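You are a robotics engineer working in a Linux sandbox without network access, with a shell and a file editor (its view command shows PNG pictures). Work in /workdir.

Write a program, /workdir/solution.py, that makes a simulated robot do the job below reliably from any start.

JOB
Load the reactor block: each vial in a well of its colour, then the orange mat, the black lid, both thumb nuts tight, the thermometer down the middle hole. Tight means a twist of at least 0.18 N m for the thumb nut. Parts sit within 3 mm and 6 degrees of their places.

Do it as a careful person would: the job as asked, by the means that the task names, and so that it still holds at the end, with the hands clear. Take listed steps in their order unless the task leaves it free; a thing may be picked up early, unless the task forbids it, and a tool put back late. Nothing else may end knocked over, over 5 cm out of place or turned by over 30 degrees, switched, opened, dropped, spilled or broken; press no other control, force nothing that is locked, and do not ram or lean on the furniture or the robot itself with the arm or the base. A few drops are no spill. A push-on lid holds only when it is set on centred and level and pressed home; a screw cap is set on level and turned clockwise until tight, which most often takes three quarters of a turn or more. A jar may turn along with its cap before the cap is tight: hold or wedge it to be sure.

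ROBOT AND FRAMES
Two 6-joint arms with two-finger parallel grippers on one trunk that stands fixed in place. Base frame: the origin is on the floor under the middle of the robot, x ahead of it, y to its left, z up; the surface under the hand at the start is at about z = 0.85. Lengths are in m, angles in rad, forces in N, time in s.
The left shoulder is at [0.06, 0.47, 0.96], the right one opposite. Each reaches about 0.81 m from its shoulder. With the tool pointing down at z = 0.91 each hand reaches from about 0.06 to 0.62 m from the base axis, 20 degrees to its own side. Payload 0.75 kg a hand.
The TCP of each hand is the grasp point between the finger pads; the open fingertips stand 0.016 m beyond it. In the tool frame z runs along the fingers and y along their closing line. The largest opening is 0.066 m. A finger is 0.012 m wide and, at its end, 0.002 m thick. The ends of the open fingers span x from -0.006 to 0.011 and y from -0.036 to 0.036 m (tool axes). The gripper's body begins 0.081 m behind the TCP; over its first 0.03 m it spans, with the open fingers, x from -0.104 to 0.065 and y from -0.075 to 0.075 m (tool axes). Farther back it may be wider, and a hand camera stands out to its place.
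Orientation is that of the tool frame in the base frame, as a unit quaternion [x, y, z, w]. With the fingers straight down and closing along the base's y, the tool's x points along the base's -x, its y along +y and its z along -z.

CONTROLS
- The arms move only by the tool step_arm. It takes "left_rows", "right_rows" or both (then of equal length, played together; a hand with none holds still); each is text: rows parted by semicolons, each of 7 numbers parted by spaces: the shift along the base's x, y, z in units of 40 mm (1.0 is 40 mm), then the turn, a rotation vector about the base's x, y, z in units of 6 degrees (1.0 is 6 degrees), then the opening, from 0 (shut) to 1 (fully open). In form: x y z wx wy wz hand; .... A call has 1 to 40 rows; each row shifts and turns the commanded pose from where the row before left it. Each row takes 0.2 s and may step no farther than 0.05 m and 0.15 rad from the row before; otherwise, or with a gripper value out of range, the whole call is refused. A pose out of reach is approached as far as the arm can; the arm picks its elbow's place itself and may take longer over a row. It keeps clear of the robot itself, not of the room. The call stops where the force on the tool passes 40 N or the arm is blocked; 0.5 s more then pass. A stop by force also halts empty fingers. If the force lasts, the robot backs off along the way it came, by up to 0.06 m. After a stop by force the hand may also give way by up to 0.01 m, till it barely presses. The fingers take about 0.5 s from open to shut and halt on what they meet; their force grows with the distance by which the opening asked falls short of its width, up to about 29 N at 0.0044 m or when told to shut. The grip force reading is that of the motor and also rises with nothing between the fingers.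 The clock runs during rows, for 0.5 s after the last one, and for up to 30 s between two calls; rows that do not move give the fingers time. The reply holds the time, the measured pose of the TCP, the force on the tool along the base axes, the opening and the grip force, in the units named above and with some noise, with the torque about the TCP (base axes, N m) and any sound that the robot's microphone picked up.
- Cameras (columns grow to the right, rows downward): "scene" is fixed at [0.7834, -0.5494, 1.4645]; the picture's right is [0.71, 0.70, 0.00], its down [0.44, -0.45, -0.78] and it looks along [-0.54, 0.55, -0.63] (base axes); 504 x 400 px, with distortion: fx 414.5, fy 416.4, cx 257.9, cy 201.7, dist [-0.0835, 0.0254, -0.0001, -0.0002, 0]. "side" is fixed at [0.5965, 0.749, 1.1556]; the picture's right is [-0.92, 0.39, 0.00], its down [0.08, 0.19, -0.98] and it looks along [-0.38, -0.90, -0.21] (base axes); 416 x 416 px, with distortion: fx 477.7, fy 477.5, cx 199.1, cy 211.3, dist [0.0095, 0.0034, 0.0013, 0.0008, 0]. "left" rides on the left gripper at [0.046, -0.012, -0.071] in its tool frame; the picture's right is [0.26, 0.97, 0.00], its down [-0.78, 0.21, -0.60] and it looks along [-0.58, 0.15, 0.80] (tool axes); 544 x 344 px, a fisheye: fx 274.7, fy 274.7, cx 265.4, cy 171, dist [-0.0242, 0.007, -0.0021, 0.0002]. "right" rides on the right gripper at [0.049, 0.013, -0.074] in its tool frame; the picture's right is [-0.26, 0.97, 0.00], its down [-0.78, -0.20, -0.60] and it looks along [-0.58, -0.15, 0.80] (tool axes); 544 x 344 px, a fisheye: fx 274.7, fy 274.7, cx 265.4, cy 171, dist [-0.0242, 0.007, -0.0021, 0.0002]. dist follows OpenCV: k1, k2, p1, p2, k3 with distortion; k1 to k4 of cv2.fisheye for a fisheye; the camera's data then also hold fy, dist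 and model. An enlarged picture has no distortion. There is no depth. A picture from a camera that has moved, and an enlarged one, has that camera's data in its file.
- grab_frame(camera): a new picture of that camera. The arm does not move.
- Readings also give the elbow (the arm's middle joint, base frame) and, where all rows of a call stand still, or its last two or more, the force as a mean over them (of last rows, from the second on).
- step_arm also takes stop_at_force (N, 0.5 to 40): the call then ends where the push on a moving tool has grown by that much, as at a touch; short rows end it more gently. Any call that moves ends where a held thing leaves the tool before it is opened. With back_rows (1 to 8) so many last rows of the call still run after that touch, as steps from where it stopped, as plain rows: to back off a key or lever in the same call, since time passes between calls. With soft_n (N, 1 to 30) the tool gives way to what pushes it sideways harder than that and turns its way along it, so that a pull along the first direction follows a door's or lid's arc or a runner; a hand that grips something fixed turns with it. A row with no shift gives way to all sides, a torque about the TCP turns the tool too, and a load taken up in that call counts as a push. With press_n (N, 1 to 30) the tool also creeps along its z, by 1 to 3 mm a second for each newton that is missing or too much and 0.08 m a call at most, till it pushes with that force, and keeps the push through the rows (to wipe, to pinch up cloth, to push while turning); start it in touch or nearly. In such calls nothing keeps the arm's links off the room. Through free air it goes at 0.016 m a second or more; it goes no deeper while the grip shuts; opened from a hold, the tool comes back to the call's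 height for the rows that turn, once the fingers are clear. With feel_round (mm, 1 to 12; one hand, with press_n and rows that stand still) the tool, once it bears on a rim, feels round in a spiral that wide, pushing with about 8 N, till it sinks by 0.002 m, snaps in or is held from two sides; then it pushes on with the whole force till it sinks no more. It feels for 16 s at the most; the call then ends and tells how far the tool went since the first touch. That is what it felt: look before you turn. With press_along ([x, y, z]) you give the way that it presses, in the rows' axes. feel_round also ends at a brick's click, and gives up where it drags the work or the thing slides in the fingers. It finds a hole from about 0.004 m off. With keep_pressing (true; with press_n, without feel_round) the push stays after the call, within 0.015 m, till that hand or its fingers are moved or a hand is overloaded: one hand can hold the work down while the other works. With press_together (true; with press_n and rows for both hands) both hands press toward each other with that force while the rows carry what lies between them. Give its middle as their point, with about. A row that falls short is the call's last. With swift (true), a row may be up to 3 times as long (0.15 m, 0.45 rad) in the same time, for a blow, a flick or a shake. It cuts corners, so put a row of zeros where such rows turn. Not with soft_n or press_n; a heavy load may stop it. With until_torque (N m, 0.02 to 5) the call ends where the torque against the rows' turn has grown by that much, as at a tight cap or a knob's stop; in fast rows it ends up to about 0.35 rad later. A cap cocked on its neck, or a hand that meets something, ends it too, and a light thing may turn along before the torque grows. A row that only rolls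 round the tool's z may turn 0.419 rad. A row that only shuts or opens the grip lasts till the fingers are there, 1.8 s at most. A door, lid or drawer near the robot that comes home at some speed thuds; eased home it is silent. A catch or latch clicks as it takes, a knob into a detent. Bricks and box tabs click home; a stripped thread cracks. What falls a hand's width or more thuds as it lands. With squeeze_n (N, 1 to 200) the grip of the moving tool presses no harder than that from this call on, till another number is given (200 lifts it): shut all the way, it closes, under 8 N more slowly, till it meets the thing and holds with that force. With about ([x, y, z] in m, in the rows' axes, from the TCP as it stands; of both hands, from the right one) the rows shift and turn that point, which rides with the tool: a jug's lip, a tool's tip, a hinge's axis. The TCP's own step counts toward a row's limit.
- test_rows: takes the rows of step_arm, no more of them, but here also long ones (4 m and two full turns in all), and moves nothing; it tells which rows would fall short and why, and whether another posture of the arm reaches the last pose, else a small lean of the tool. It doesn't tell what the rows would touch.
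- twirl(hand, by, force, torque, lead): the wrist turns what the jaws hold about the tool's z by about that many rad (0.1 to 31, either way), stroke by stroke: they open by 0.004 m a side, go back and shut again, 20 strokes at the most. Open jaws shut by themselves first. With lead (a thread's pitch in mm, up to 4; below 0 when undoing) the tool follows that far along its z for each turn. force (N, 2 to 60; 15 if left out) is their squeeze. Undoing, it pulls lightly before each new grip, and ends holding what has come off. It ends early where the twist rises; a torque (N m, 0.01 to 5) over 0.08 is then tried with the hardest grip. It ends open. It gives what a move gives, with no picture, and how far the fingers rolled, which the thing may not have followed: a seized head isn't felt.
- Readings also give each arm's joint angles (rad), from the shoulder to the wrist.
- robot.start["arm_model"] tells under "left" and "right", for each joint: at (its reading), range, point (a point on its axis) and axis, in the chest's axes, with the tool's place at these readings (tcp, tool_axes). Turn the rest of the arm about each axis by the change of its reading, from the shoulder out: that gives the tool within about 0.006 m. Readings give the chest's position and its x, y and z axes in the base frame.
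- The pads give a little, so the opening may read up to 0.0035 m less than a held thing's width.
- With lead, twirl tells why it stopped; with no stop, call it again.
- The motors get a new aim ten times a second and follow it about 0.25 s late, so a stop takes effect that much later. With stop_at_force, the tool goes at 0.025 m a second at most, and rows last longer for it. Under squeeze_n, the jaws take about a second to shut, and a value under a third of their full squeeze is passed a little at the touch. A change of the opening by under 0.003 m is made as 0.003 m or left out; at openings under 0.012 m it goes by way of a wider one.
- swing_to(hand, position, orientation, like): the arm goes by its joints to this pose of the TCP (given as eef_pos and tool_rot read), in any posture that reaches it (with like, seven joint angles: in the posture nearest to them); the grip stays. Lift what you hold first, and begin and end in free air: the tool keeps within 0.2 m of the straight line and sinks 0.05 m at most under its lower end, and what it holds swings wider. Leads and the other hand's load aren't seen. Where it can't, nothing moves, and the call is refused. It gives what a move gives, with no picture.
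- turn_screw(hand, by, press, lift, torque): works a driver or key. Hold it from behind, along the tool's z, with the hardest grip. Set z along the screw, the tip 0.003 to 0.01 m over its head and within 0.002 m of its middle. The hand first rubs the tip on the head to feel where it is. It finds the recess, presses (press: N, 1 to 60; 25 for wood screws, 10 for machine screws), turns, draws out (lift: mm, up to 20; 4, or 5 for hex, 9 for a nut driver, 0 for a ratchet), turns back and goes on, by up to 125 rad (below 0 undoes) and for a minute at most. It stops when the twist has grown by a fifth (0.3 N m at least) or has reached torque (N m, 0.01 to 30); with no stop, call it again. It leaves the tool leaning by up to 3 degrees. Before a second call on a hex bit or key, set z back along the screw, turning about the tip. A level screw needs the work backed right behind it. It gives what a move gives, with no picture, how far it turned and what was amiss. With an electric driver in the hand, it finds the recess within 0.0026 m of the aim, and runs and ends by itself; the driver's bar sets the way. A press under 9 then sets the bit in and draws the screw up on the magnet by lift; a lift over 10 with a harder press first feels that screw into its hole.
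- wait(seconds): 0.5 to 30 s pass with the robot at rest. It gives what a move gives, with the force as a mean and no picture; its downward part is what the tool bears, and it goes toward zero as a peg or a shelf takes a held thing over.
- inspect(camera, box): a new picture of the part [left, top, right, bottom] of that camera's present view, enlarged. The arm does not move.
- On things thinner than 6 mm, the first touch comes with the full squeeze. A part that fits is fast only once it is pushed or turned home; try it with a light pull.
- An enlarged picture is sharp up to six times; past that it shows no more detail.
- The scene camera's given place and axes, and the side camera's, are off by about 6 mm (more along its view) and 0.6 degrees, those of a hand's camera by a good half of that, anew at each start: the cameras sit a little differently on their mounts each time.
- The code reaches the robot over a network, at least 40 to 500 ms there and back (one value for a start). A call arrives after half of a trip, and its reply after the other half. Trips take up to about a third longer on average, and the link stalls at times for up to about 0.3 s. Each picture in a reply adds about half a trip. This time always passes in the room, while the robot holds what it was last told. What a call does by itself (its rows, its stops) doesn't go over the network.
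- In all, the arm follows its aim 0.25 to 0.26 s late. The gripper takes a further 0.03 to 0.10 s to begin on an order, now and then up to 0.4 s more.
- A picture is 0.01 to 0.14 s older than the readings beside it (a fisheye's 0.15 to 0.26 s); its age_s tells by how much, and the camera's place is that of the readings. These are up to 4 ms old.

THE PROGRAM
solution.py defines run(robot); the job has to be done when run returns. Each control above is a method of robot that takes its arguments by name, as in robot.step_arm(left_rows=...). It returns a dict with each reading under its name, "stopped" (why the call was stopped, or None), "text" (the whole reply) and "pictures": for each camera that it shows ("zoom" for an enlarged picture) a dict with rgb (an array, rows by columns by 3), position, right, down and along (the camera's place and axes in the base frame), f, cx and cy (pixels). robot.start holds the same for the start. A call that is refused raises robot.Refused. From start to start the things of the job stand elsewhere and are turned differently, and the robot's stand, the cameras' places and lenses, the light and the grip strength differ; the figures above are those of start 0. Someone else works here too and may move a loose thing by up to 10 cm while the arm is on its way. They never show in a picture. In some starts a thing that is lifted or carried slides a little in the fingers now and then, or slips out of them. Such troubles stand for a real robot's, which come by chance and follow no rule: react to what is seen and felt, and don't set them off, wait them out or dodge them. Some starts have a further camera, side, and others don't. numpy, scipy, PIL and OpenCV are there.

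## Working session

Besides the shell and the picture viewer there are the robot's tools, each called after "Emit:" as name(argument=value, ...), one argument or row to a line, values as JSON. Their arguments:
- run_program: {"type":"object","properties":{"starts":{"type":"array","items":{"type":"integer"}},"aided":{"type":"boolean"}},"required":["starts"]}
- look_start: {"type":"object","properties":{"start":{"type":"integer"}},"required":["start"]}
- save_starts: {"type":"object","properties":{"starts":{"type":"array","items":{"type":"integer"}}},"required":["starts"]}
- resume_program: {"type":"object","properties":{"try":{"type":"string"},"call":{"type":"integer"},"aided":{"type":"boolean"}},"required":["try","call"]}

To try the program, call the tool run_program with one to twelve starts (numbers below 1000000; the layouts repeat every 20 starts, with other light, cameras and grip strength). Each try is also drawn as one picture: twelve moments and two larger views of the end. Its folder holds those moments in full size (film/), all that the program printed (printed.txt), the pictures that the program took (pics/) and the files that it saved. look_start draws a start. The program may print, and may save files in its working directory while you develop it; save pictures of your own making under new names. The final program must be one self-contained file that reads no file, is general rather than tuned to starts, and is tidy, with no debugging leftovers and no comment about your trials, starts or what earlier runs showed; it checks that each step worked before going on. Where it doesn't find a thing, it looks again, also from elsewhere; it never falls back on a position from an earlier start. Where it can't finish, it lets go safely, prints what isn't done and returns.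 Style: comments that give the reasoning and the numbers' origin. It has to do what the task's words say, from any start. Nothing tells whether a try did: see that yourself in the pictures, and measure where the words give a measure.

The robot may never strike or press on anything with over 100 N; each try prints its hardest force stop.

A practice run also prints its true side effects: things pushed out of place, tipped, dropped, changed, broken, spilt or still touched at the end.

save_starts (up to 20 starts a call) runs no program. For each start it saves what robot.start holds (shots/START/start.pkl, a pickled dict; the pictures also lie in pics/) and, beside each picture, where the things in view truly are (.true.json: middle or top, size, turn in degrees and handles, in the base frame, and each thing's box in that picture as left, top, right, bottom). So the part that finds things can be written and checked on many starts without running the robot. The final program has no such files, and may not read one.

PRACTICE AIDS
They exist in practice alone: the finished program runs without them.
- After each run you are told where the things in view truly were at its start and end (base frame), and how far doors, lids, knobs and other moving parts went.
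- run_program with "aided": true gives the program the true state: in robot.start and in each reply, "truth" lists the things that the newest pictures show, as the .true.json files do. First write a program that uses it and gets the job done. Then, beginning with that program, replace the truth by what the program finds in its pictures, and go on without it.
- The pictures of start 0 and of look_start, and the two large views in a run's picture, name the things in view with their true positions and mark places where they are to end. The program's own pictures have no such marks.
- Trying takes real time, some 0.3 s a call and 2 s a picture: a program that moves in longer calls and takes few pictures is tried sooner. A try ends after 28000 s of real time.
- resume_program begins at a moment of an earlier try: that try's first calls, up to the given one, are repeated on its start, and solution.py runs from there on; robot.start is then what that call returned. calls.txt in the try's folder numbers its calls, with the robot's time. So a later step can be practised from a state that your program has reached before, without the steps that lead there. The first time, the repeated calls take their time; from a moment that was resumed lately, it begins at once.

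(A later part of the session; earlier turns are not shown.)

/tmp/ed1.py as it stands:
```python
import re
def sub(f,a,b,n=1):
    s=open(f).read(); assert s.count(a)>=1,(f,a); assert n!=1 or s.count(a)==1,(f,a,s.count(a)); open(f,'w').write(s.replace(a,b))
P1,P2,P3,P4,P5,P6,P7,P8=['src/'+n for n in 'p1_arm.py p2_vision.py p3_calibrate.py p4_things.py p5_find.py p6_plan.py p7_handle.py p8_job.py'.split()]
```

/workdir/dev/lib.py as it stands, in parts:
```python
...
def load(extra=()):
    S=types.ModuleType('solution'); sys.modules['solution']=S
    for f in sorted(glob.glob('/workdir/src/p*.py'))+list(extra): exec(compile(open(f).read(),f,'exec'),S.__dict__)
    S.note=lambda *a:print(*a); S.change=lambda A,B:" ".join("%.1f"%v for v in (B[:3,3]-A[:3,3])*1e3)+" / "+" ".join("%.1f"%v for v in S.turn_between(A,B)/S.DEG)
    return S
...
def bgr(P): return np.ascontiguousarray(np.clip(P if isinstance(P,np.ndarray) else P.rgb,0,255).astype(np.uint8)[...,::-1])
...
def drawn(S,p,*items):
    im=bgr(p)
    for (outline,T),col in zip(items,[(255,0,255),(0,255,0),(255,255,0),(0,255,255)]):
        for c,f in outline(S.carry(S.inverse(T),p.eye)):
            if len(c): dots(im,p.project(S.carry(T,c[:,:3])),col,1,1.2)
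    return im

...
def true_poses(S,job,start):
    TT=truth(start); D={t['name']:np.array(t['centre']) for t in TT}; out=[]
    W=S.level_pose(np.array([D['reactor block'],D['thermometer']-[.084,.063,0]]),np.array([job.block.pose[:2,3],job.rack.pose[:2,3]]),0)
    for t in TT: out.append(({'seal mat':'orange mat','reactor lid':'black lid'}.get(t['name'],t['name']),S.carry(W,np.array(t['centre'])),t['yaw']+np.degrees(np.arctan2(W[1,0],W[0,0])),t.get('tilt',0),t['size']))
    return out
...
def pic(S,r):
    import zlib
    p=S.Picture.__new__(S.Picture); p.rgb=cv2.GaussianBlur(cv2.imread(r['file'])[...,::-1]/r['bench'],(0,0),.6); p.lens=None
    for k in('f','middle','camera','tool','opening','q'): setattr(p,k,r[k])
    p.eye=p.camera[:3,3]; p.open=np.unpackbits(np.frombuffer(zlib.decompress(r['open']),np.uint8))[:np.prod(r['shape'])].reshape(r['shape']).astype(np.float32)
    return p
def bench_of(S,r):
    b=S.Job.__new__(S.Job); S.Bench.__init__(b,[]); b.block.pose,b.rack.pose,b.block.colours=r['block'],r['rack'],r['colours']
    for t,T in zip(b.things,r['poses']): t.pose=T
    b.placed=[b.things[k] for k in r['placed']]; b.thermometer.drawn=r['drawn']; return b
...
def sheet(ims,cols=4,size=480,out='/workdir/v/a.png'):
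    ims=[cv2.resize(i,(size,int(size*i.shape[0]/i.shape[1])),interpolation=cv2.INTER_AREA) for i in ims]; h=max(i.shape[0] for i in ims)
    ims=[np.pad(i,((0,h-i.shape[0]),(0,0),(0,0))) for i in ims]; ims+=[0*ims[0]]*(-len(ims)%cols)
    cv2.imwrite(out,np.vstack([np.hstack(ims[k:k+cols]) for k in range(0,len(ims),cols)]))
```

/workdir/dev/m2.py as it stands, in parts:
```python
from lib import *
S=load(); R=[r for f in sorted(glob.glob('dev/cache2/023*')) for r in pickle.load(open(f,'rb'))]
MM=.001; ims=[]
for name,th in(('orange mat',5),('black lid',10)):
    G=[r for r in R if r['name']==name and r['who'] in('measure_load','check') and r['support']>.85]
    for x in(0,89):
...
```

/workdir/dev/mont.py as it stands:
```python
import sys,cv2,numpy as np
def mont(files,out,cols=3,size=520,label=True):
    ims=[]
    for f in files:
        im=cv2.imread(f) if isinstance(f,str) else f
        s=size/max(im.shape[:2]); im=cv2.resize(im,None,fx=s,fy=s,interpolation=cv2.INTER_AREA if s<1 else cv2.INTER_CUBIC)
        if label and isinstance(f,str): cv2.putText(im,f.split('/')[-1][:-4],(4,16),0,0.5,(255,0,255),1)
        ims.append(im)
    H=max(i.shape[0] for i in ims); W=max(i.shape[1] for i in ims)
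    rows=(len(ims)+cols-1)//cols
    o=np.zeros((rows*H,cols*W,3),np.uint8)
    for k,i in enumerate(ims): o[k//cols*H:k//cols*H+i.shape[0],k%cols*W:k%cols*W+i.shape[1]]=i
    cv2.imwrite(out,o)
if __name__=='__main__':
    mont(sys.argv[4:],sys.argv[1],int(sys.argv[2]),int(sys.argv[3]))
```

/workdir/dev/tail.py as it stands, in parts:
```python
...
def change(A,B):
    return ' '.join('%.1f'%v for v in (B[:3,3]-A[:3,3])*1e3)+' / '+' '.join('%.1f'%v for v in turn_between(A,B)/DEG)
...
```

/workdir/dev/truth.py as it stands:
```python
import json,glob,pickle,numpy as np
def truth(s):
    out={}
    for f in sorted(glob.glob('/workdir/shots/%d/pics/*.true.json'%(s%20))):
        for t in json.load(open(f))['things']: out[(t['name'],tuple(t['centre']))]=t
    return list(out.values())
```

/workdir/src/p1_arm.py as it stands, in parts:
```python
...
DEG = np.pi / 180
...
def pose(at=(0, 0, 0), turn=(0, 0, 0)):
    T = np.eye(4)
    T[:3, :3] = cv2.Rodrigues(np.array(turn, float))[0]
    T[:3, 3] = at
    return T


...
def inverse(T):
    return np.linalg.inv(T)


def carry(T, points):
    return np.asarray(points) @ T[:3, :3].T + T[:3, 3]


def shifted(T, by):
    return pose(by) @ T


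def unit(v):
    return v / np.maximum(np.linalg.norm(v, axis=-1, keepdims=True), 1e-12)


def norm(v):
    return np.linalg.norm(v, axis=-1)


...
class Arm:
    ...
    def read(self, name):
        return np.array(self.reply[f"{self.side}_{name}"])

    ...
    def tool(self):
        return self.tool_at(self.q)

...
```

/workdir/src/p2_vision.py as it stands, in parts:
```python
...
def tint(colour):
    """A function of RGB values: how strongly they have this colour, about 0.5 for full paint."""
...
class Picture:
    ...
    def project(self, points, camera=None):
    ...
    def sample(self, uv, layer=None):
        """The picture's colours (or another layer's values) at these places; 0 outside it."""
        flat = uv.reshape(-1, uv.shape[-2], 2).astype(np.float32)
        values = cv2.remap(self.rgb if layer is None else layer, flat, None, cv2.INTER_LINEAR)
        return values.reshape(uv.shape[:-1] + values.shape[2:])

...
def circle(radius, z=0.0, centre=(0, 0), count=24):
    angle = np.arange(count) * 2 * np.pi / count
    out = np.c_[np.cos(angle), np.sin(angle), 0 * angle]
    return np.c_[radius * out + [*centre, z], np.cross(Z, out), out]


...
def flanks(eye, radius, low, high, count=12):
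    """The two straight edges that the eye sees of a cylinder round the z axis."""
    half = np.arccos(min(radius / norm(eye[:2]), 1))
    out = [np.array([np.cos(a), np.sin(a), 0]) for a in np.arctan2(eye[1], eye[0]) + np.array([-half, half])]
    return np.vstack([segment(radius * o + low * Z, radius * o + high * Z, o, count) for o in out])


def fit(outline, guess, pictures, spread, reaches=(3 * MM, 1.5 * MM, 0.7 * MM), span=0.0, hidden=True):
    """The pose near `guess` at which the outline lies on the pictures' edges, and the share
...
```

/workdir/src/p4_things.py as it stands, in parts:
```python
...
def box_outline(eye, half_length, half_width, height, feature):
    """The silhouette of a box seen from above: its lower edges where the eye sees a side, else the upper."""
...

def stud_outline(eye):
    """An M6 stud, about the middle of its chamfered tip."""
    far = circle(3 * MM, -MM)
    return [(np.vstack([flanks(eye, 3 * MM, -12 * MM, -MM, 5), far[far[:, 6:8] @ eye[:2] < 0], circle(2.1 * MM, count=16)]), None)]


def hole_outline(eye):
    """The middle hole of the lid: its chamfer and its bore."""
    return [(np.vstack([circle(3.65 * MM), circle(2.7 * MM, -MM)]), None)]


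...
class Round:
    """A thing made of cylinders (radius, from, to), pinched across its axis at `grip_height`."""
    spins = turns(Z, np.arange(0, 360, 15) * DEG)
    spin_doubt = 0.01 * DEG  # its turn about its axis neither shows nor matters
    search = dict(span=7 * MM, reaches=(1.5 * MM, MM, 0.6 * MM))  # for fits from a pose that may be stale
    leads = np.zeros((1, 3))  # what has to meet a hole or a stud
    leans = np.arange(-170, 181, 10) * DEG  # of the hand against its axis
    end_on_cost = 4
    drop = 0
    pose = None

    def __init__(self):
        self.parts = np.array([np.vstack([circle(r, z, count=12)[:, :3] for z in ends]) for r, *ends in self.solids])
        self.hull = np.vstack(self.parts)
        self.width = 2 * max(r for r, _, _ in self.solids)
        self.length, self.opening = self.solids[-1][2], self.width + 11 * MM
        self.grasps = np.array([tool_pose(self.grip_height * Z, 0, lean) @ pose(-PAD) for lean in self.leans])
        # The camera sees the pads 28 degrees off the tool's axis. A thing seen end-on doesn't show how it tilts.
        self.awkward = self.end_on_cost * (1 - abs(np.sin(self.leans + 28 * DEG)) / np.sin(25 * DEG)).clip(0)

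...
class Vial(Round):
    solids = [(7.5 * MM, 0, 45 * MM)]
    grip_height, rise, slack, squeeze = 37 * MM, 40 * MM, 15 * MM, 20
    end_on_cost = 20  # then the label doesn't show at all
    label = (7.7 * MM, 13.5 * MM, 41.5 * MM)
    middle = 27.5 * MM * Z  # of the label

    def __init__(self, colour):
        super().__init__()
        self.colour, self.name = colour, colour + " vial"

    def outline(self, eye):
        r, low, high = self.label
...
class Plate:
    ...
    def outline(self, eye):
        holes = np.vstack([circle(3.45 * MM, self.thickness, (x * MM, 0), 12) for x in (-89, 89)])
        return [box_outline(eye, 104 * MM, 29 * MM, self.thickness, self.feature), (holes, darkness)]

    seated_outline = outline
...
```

View /workdir/v/a.png

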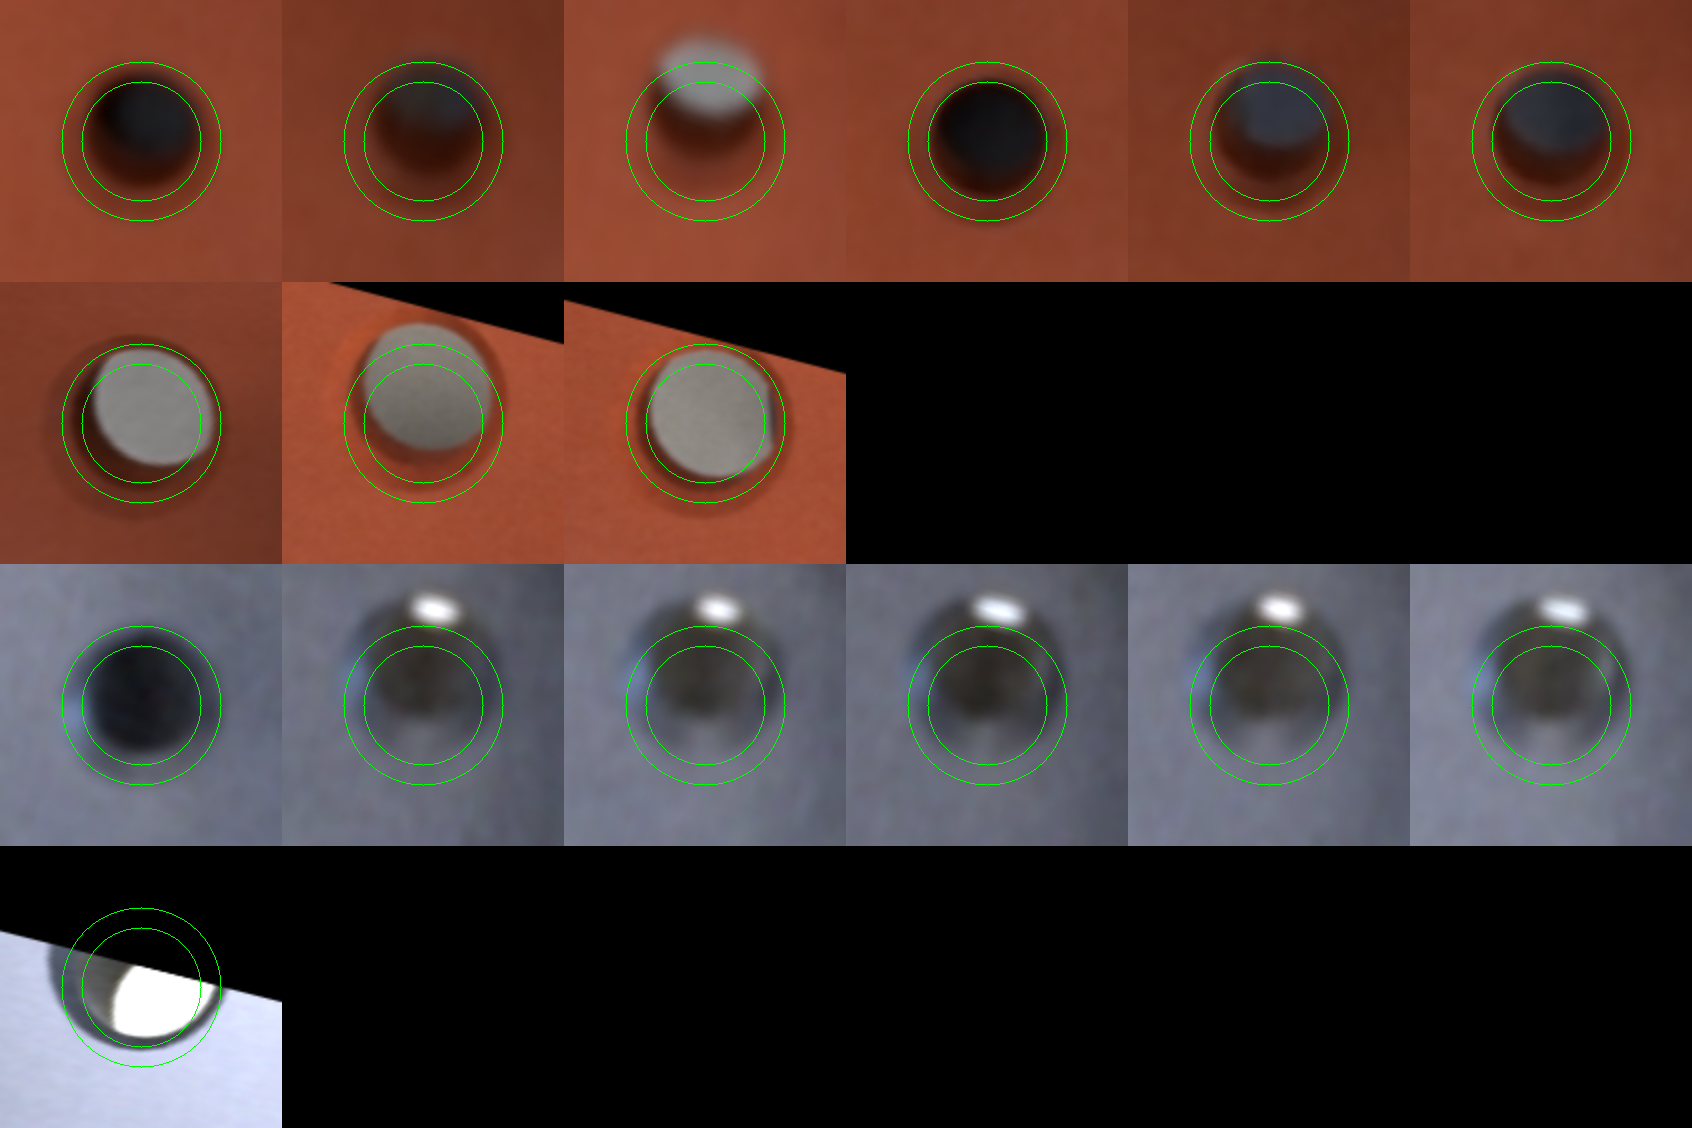

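```bash
cd /workdir && cat > dev/m3.py <<'EOF'
from lib import *
S=load(); R=[r for f in sorted(glob.glob('dev/cache2/023*')) for r in pickle.load(open(f,'rb'))]
MM=.001; ims=[]; DEG=S.DEG
def mk(th,feat,kind):
    def o(eye):
        box=S.box_outline(eye,104*MM,29*MM,th*MM,feat); ends=[S.circle(3.45*MM,(th-1)*MM,(x*MM,0),16) for x in(-89,89)]
        if kind==0: return [box,(np.vstack([S.circle(3.45*MM,th*MM,(x*MM,0),12) for x in(-89,89)]),S.darkness)]
        if kind==1: return [box,(np.vstack(ends+[S.circle(2.7*MM,(th-1)*MM)]),None)]
        if kind==2: return [box,(np.vstack(ends+[S.circle(2.7*MM,(th-1)*MM,count=16),S.circle(3.65*MM,th*MM,count=16)]),None)]
        if kind==3: return [box,(np.vstack(ends+[S.circle(3.1*MM,(th-.5)*MM)]),None)]
    return o
G=[r for r in R if r['name'] in('orange mat','black lid') and r['who']=='measure_load']
best={}
for r in G:
    k=r['file']
    if k not in best: best[k]=r   # first guess = unrotated
out={k:[] for k in range(4)}; rows={k:[] for k in range(4)}
for n,r in enumerate(best.values()):
    p=pic(S,r); th=5 if 'mat' in r['name'] else 10; feat=S.tint('orange') if th==5 else S.darkness
    for k in range(4):
        T,s=S.fit(mk(th,feat,k),r['guess'],[p],r['spread'],**({} if k else r['k']))
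        if k and s<.7:
            T2,s2=S.fit(mk(th,feat,k),r['guess'],[p],r['spread'],**r['k'])
            if s2>s+.1: T,s=T2,s2
        pad=S.carry(S.inverse(T)@p.tool,S.PAD)*1e3
        out[k].append([th,s,*pad])
        g=np.mgrid[-7:7:141j,-7:7:141j].transpose(1,2,0); P=np.dstack([g[...,0],g[...,1],np.full((141,141),th)])*MM
        im=cv2.resize(bgr(p.sample(p.project(S.carry(T,P)))*(2.5 if th==10 else 1)),(141,141)); cv2.circle(im,(70,70),37,(0,255,0),1); cv2.putText(im,'%.2f'%s,(2,14),0,.5,(255,255,0),1); rows[k].append(im)
for k in out:
    a=np.array(out[k])
    for th in(5,10): b=a[a[:,0]==th]; print(k,th,len(b),'support',np.percentile(b[:,1],[0,10,50]),'pad y sd',b[:,3].std().round(2))
n=len(rows[0]); idx=list(range(0,n,2))[:39]
cv2.imwrite('v/a.png',np.vstack([np.hstack([rows[k][i] for i in (idx+[0]*13)[j:j+13]]) for j in range(0,min(len(idx),39),13) for k in range(4)]))
EOF
python3 dev/m3.py
```

```text
0 5 31 support [0.72 0.8  0.89] pad y sd 0.12
0 10 36 support [0.64 0.77 0.91] pad y sd 0.19
1 5 31 support [0.68 0.72 0.89] pad y sd 0.18
1 10 36 support [0.45 0.66 0.87] pad y sd 0.13
2 5 31 support [0.63 0.75 0.85] pad y sd 0.16
2 10 36 support [0.5  0.65 0.84] pad y sd 0.12
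3 5 31 support [0.69 0.78 0.89] pad y sd 0.16
3 10 36 support [0.44 0.68 0.82] pad y sd 0.12
```

View /workdir/v/a.png

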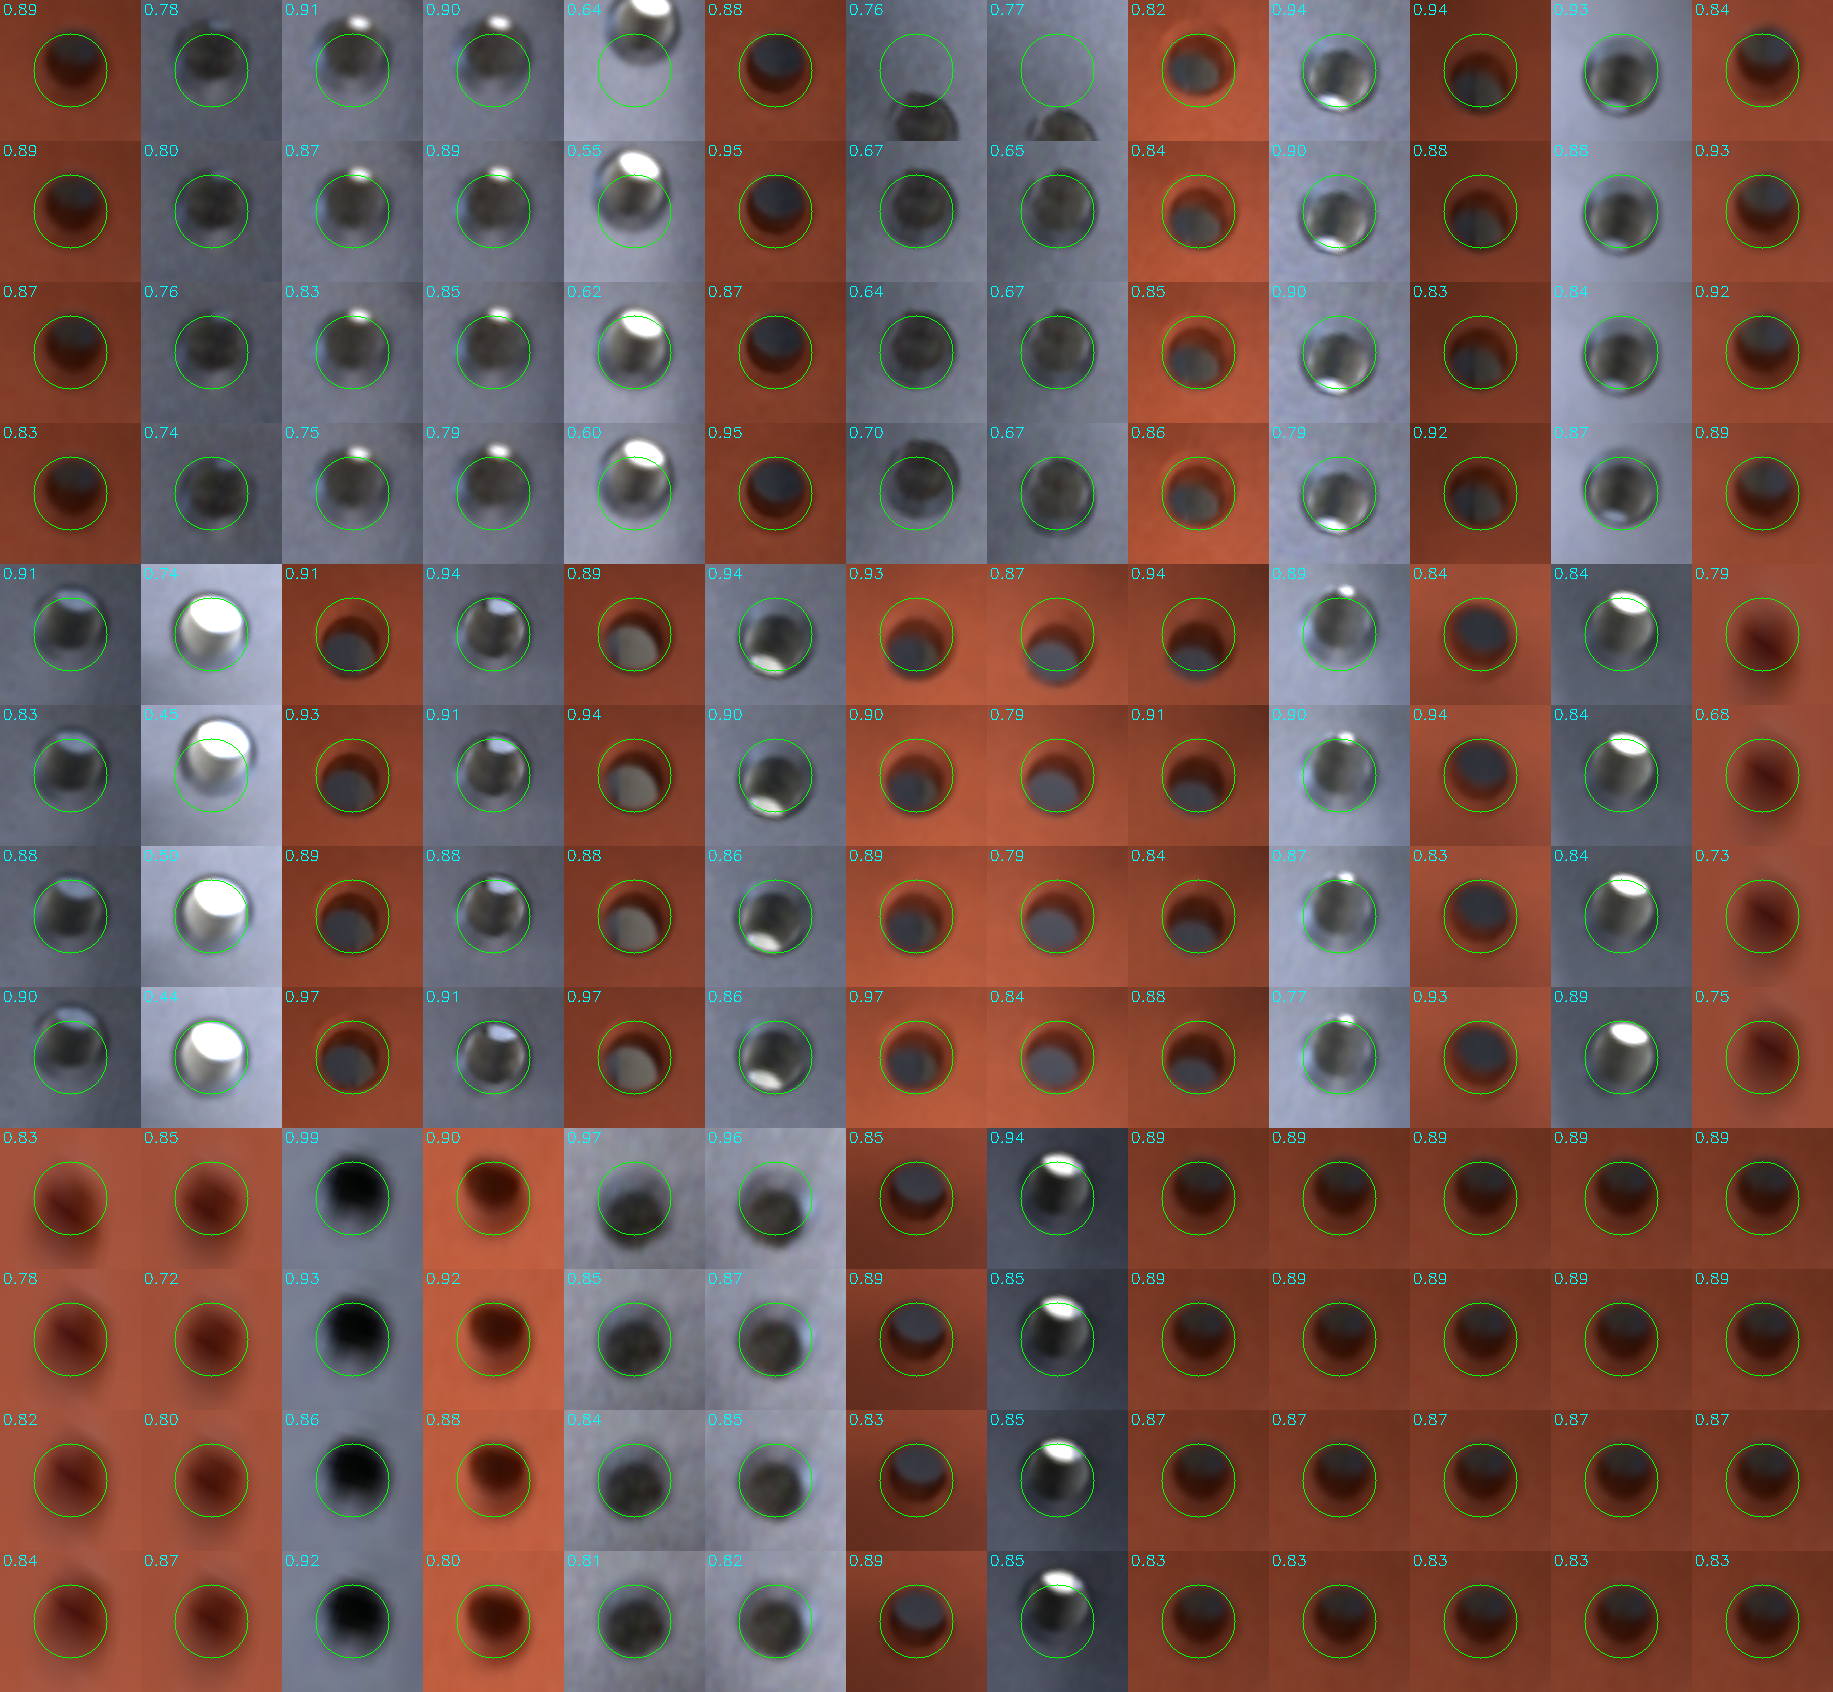

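```bash
cd /workdir && cat > /tmp/e.py <<'EOF'
exec(open('/tmp/ed1.py').read())
sub(P4,'''def hole_outline(eye):
    """The middle hole of the lid: its chamfer and its bore."""
    return [(np.vstack([circle(3.65 * MM), circle(2.7 * MM, -MM)]), None)]
''','''def hole_outline(eye, top=0.0):
    """The middle hole of the mat or the lid: its chamfer and its bore."""
    return [(np.vstack([circle(3.65 * MM, top, count=16), circle(2.7 * MM, top - MM, count=16)]), None)]
''')
sub(P4,'''        holes = np.vstack([circle(3.45 * MM, self.thickness, (x * MM, 0), 12) for x in (-89, 89)])
        return [box_outline(eye, 104 * MM, 29 * MM, self.thickness, self.feature), (holes, darkness)]
''','''        bores = np.vstack([circle(3.45 * MM, self.thickness - MM, lead[:2], 16) for lead in self.leads])
        return [box_outline(eye, 104 * MM, 29 * MM, self.thickness, self.feature), (bores, None), *hole_outline(eye, self.thickness)]
''')
EOF
python3 /tmp/e.py
cat > dev/m4.py <<'EOF'
from lib import *
S=load(); R=[r for f in sorted(glob.glob('dev/cache2/023*')) for r in pickle.load(open(f,'rb'))]
MM=.001; DEG=S.DEG
for who in('measure_load','check','confirm','sight_block'):
  for name in('orange mat','black lid'):
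    G={}
    for r in R:
        if r['name']==name and r['who']==who: G.setdefault(r['file'],r)
    out=[]
    for r in G.values():
        p=pic(S,r); b=bench_of(S,r); t=b.things[r['thing']]; k={} if who=='measure_load' else r['k']
        T,s=S.fit(t.outline,r['guess'],[p],r['spread'],**k); t.feature=None
        T2,s2=S.fit(t.outline,r['guess'],[p],r['spread'],**k)
        d=lambda A,B:S.norm(S.carry(A,t.leads)-S.carry(B,t.leads))[:].max()*1e3
        out.append([r['support'],s,s2,d(T,r['T']),d(T,T2)])
    if out: print(who,name,len(out),'\n',np.percentile(out,[0,10,50,90,100],axis=0).T)
EOF
python3 dev/m4.py
```

```text
measure_load orange mat 31 
 [[0.72 0.8  0.89 0.94 0.96]
 [0.62 0.73 0.86 0.89 0.93]
 [0.63 0.68 0.85 0.89 0.93]
 [0.14 0.18 0.75 1.56 2.28]
 [0.07 0.1  0.35 0.98 8.94]]
measure_load black lid 36 
 [[ 0.64  0.77  0.91  0.96  0.99]
 [ 0.52  0.64  0.84  0.88  0.9 ]
 [ 0.5   0.63  0.85  0.89  0.91]
 [ 0.18  0.26  1.01  4.47 11.32]
 [ 0.01  0.01  0.03  2.03  7.45]]
check orange mat 14 
 [[0.87 0.89 0.92 1.   1.  ]
 [0.88 0.89 0.92 0.97 0.98]
 [0.87 0.88 0.92 0.95 0.95]
 [0.32 0.37 0.58 0.93 1.04]
 [0.05 0.06 0.16 0.43 0.44]]
check black lid 13 
 [[0.95 0.95 1.   1.   1.  ]
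 [0.85 0.87 0.91 0.93 0.93]
 [0.84 0.87 0.91 0.93 0.93]
 [0.16 0.23 0.48 0.62 0.73]
 [0.01 0.01 0.01 0.02 0.03]]
confirm orange mat 12 
 [[0.77 0.8  0.82 0.9  0.91]
 [0.79 0.8  0.83 0.86 0.88]
 [0.76 0.81 0.83 0.89 0.91]
 [0.09 0.11 0.28 0.85 1.04]
 [0.04 0.08 0.3  0.5  0.72]]
confirm black lid 12 
 [[0.71 0.71 0.75 0.8  0.83]
 [0.74 0.75 0.78 0.85 0.87]
 [0.76 0.8  0.82 0.85 0.86]
 [0.29 0.3  0.64 2.12 2.53]
 [0.02 0.03 0.07 0.46 0.72]]
sight_block orange mat 24 
 [[0.67 0.81 0.83 0.95 1.  ]
 [0.61 0.63 0.72 0.78 0.8 ]
 [0.59 0.63 0.73 0.82 0.83]
 [0.25 0.43 1.06 1.46 1.87]
 [0.03 0.11 0.23 0.69 0.97]]
```

```bash
cd /workdir && cat > dev/m5.py <<'EOF'
from lib import *
S=load(); MM=.001; DEG=S.DEG
kind=sys.argv[1]
def new(p,t,guess):
    spread=[2*MM]*3+[3*DEG,3*DEG,t.spin_doubt]; held=S.inverse(p.tool)@guess
    T,s=S.fit(t.outline,guess,[p],spread); how='n'
    bar=s+.1
    for a in np.array([0,-10,10,-22,22])*DEG if s<.7 else ():
        g=p.tool@S.pose(S.PAD,a*S.Y)@S.pose(-S.PAD)@held
        T2,s2=S.fit(t.outline,g,[p],spread,**t.search)
        pad=S.carry(S.inverse(T2)@p.tool,S.PAD)
        if s2>max(bar,s) and S.norm(pad[:2])<5*MM: T,s,how=T2,s2,'w%d'%round(a/DEG)
    return T,s,how
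out=[]
for f in sorted(glob.glob('dev/cache2/023*')):
    G={}
    for r in pickle.load(open(f,'rb')):
        if r['who']=='measure_load' and kind in r['name']: G.setdefault(r['file'],[]).append(r)
    for rs in G.values():
        r=rs[0]; old=max(rs,key=lambda r:r['support']); p=pic(S,r); b=bench_of(S,r); t=b.things[r['thing']]
        T,s,how=new(p,t,r['guess'])
        tr=[x for x in r['truth'] or [] if x['name']==t.name]
        if not tr: continue
        tr=min(tr,key=lambda x:S.norm(np.array(x['centre'])-S.carry(T,t.hull).mean(0)))
        tilt=lambda T:np.degrees(np.arccos(T[2,2])); view=np.degrees(np.arccos(abs(S.unit(p.eye-T[:3,3])@T[:3,2])))
        out.append([old['support'],s,abs(tilt(old['T'])-tr['tilt']),abs(tilt(T)-tr['tilt']),view])
        if max(out[-1][2:4])>5 or s<.6: print(f[-7:-4],r['call'],np.round(out[-1],2),how,'guess',round(tilt(r['guess'])),'true',tr['tilt'],(S.carry(S.inverse(T)@p.tool,S.PAD)*1e3).round(1))
print(len(out)); print(np.percentile(out,[0,10,50,90,100],axis=0).T)
EOF
python3 dev/m5.py nut; python3 dev/m5.py thermo
```

```text
301 887 [0.72 0.67 1.86 7.47 9.54] n guess 1 true 0 [ 0.8 -1.1 11.5]
305 809 [ 0.75  0.75 16.11 16.11  8.31] w22 guess 0 true 1 [-1.5  2.   9.9]
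307 1245 [ 0.73  0.66  6.55  0.65 27.28] n guess 1 true 1 [-0.3  0.1  7.8]
309 838 [ 0.7   0.62  5.8   5.68 89.43] n guess 179 true 180 [-0.9  0.6  8.6]
309 865 [0.85 0.7  0.71 7.43 7.42] n guess 89 true 90 [-1.4  0.7 11.3]
312 727 [ 0.68  0.69 11.9   1.28  7.57] n guess 0 true 2 [ 0.4 -0.3  9. ]
312 744 [ 0.73  0.72 14.21 14.03  7.25] n guess 0 true 16 [-0.3 -1.3  8.7]
312 755 [ 0.74  0.73 15.05 14.88  7.41] n guess 0 true 16 [-0.3 -1.5  8.7]
312 771 [ 0.76  0.68 14.9  15.02  7.21] n guess 1 true 16 [-0.3 -1.5  8.7]
312 785 [ 0.79  0.75 13.91 14.28  7.1 ] n guess 0 true 16 [-0.2 -1.7  8.7]
312 803 [ 0.74  0.78 15.37 16.82  7.11] n guess 0 true 17 [-0.1 -1.6  8.9]
313 719 [ 0.69  0.64  9.91  1.86 18.81] n guess 0 true 0 [-0.3 -1.   9.3]
313 832 [ 0.61  0.53 12.63  1.73 78.47] n guess 92 true 90 [-2.  -0.5  8.8]
313 861 [ 0.72  0.72 17.42 17.42  8.17] w22 guess 90 true 90 [-2.5 -0.1 12.6]
313 866 [ 0.75  0.75 16.29 16.29  7.58] w0 guess 0 true 18 [-2.4  0.2 11.3]
317 2510 [ 0.69  0.73  4.74  6.92 81.31] n guess 89 true 90 [ 4.3 -1.5  9.4]
319 1032 [ 0.71  0.73  1.49  5.47 10.49] n guess 1 true 0 [ 0.1 -0.6 10.1]
319 1038 [0.92 0.87 0.83 7.55 8.06] n guess 1 true 1 [-0.3 -0.6  8.5]
98
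[[ 0.61  0.7   0.76  0.88  0.98]
 [ 0.53  0.66  0.74  0.87  0.98]
 [ 0.03  0.3   1.5  10.5  17.42]
 [ 0.1   0.33  1.54  7.45 17.42]
 [ 6.93  7.57 25.7  48.75 89.43]]
45
[[ 0.64  0.74  0.84  0.93  1.  ]
 [ 0.61  0.75  0.84  0.93  1.  ]
 [ 0.07  0.28  1.26  2.5   2.78]
 [ 0.07  0.17  1.13  2.49  2.72]
 [ 3.77  6.18 13.52 36.9  42.03]]
```

```bash
cd /workdir && cat > /tmp/e.py <<'EOF'
exec(open('/tmp/ed1.py').read())
sub(P4,'''    end_on_cost = 4
''','')
sub(P4,'''    end_on_cost = 20  # then the label doesn't show at all
''','')
sub(P4,'''self.end_on_cost * (1 - abs(np.sin(self.leans + 28 * DEG)) / np.sin(25 * DEG)).clip(0)''','''20 * (1 - abs(np.sin(self.leans + 28 * DEG)) / np.sin(28 * DEG)).clip(0)''')
EOF
python3 /tmp/e.py
cat > dev/m6.py <<'EOF'
from lib import *
S=load(); R=[r for f in sorted(glob.glob('dev/cache2/023*')) for r in pickle.load(open(f,'rb'))]
MM=.001; DEG=S.DEG
def stud2(eye):
    far=S.circle(3*MM,-MM); rim=S.circle(4.4*MM,-15*MM,count=24); toward=S.unit(eye[:2])
    rim=rim[(rim[:,:2]@toward>0)|(abs(rim[:,:2]@[toward[1],-toward[0]])>3.5*MM)]
    return [(np.vstack([S.flanks(eye,3*MM,-15*MM,-MM,7),far[far[:,6:8]@eye[:2]<0],S.circle(2.1*MM,count=16),rim]),None)]
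out=[];ims=[]
for r in R:
    if r['name']=='stud_outline':
        p=pic(S,r); T,s=S.fit(stud2,r['guess'],[p],r['spread'],**{**r['k'],'span':11*MM})
        T1,s1=S.fit(S.stud_outline,r['guess'],[p],r['spread'],**{**r['k'],'span':11*MM})
        out.append([r['support'],s1,s,S.norm(T1[:3,3]-r['T'][:3,3])*1e3,S.norm(T[:3,3]-r['T'][:3,3])*1e3]); im=drawn(S,p,(S.stud_outline,r['T']),(stud2,T)); cv2.putText(im,'%.2f %.2f %.1f'%(r['support'],s,out[-1][-1]),(4,30),0,1,(0,0,255),2); ims.append((out[-1][-1],im))
print(np.percentile(out,[0,10,50,90,100],axis=0).T)
ims.sort(key=lambda a:-a[0]); ims=[i for _,i in ims[:6]]
for r in R:
    if r['name']=='hole_outline' and r['support']>0:
        p=pic(S,r); T,s=S.fit(S.hole_outline,r['guess'],[p],r['spread'],**{**r['k'],'span':11*MM}); print(r['file'].split('/')[-3][-3:],round(r['support'],2),round(s,2),S.change(r['T'],T))
        if len(ims)<12: ims.append(drawn(S,p,(S.hole_outline,T)))
sheet(ims,6,320)
EOF
python3 dev/m6.py
```

```text
[[ 0.26  0.76  0.95  1.    1.  ]
 [ 0.47  0.76  0.95  1.    1.  ]
 [ 0.54  0.61  0.76  0.81  0.85]
 [ 0.    0.    0.    4.5  11.29]
 [ 0.02  0.03  0.07  0.77 11.27]]
301 0.62 0.62 -0.1 -0.0 0.1 / -0.0 -0.0 0.0
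302 1.0 0.75 0.0 0.0 -0.0 / -0.0 -0.0 0.0
313 0.54 0.62 0.1 -0.5 -0.1 / 0.0 0.0 0.0
317 0.82 0.86 -0.0 -0.0 -0.0 / 0.0 0.0 -0.0
319 0.52 0.5 -0.1 -0.2 -0.0 / 0.0 -0.0 -0.0
```

View /workdir/v/a.png

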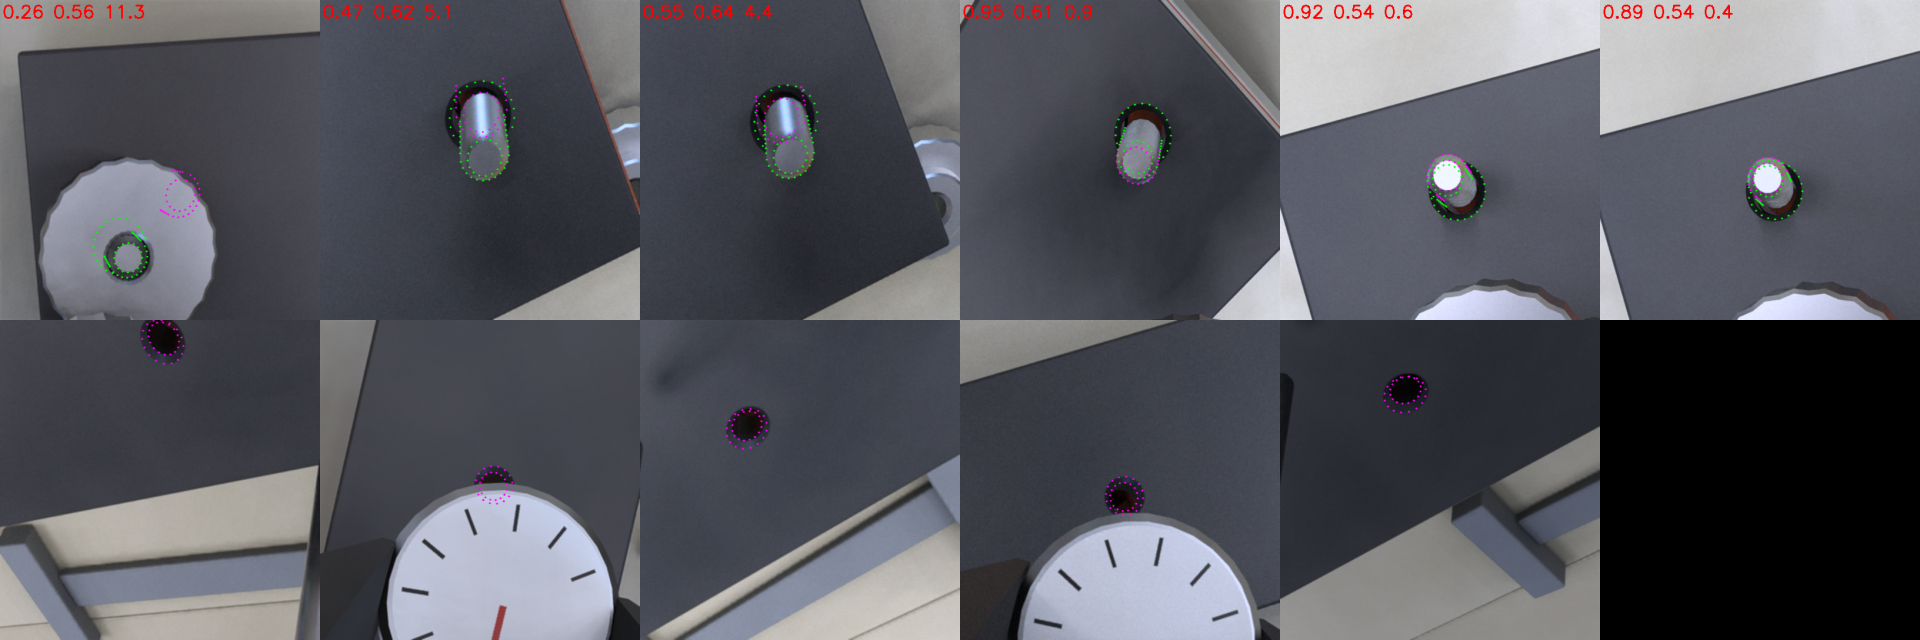

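```bash
cd /workdir && cat > dev/m7.py <<'EOF'
from lib import *
S=load(); R=[r for f in sorted(glob.glob('dev/cache2/023*')) for r in pickle.load(open(f,'rb')) if r['name']=='stud_outline'][:]
MM=.001; DEG=S.DEG
def mk(n):
  def stud2(eye):
    far=S.circle(3*MM,-MM); toward=S.unit(eye[:2]); rim=S.circle(4.4*MM,-15*MM,count=n)
    rim=rim[(rim[:,:2]@toward>0)|(abs(rim[:,:2]@[toward[1],-toward[0]])>3.5*MM)]
    return [(np.vstack([S.flanks(eye,3*MM,-15*MM,-MM,7),far[far[:,6:8]@eye[:2]<0],S.circle(2.1*MM,count=16),rim]),None)]
  return stud2
rng=np.random.default_rng(0); P=[pic(S,r) for r in R]
ref=[]
for r,p in zip(R,P):
    T,s=S.fit(mk(24),r['guess'],[p],r['spread'],**r['k']); ref.append(S.fit(S.stud_outline,T,[p],r['spread'],(MM,.6*MM))[0] if r['support']<.6 else r['T'])
for name,o in [('old',S.stud_outline)]+[(n,mk(n)) for n in(1,8,12,16,24)]:
  for span in(7,11):
    out=[]
    for r,p,T0 in zip(R,P,ref):
        if r['support']<.3: continue
        for k in range(3):
            g=S.shifted(T0,np.r_[rng.uniform(-4,4,2),0]*MM); T,s=S.fit(o,g,[p],r['spread'],**{**r['k'],'span':span*MM}); out.append([s,S.norm((T-T0)[:2,3])*1e3])
    out=np.array(out); print(name,span,'support',np.percentile(out[:,0],[0,10,50]),'err',np.percentile(out[:,1],[50,80,90,95,100]),(out[:,1]>1).sum())
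EOF
python3 dev/m7.py
```

```text
old 7 support [0.71 0.82 0.95] err [0.01 0.02 0.04 0.05 0.2 ] 0
old 11 support [0.47 0.79 0.95] err [0.01 0.02 0.04 0.07 5.07] 1
1 7 support [0.74 0.81 0.95] err [0.01 0.03 0.05 0.06 0.23] 0
1 11 support [0.72 0.8  0.94] err [0.02 0.03 0.04 0.07 0.19] 0
8 7 support [0.71 0.75 0.88] err [0.01 0.04 0.05 0.07 0.24] 0
8 11 support [0.62 0.73 0.85] err [0.01 0.04 0.06 0.09 0.55] 0
12 7 support [0.67 0.71 0.84] err [0.02 0.04 0.06 0.1  0.29] 0
12 11 support [0.57 0.69 0.84] err [0.02 0.04 0.09 0.24 0.8 ] 0
16 7 support [0.56 0.68 0.81] err [0.02 0.05 0.09 0.19 0.96] 0
16 11 support [0.57 0.68 0.81] err [0.03 0.06 0.13 0.18 0.31] 0
24 7 support [0.51 0.66 0.76] err [0.03 0.08 0.17 0.3  0.5 ] 0
24 11 support [0.44 0.64 0.76] err [0.04 0.1  0.21 0.33 0.62] 0
```

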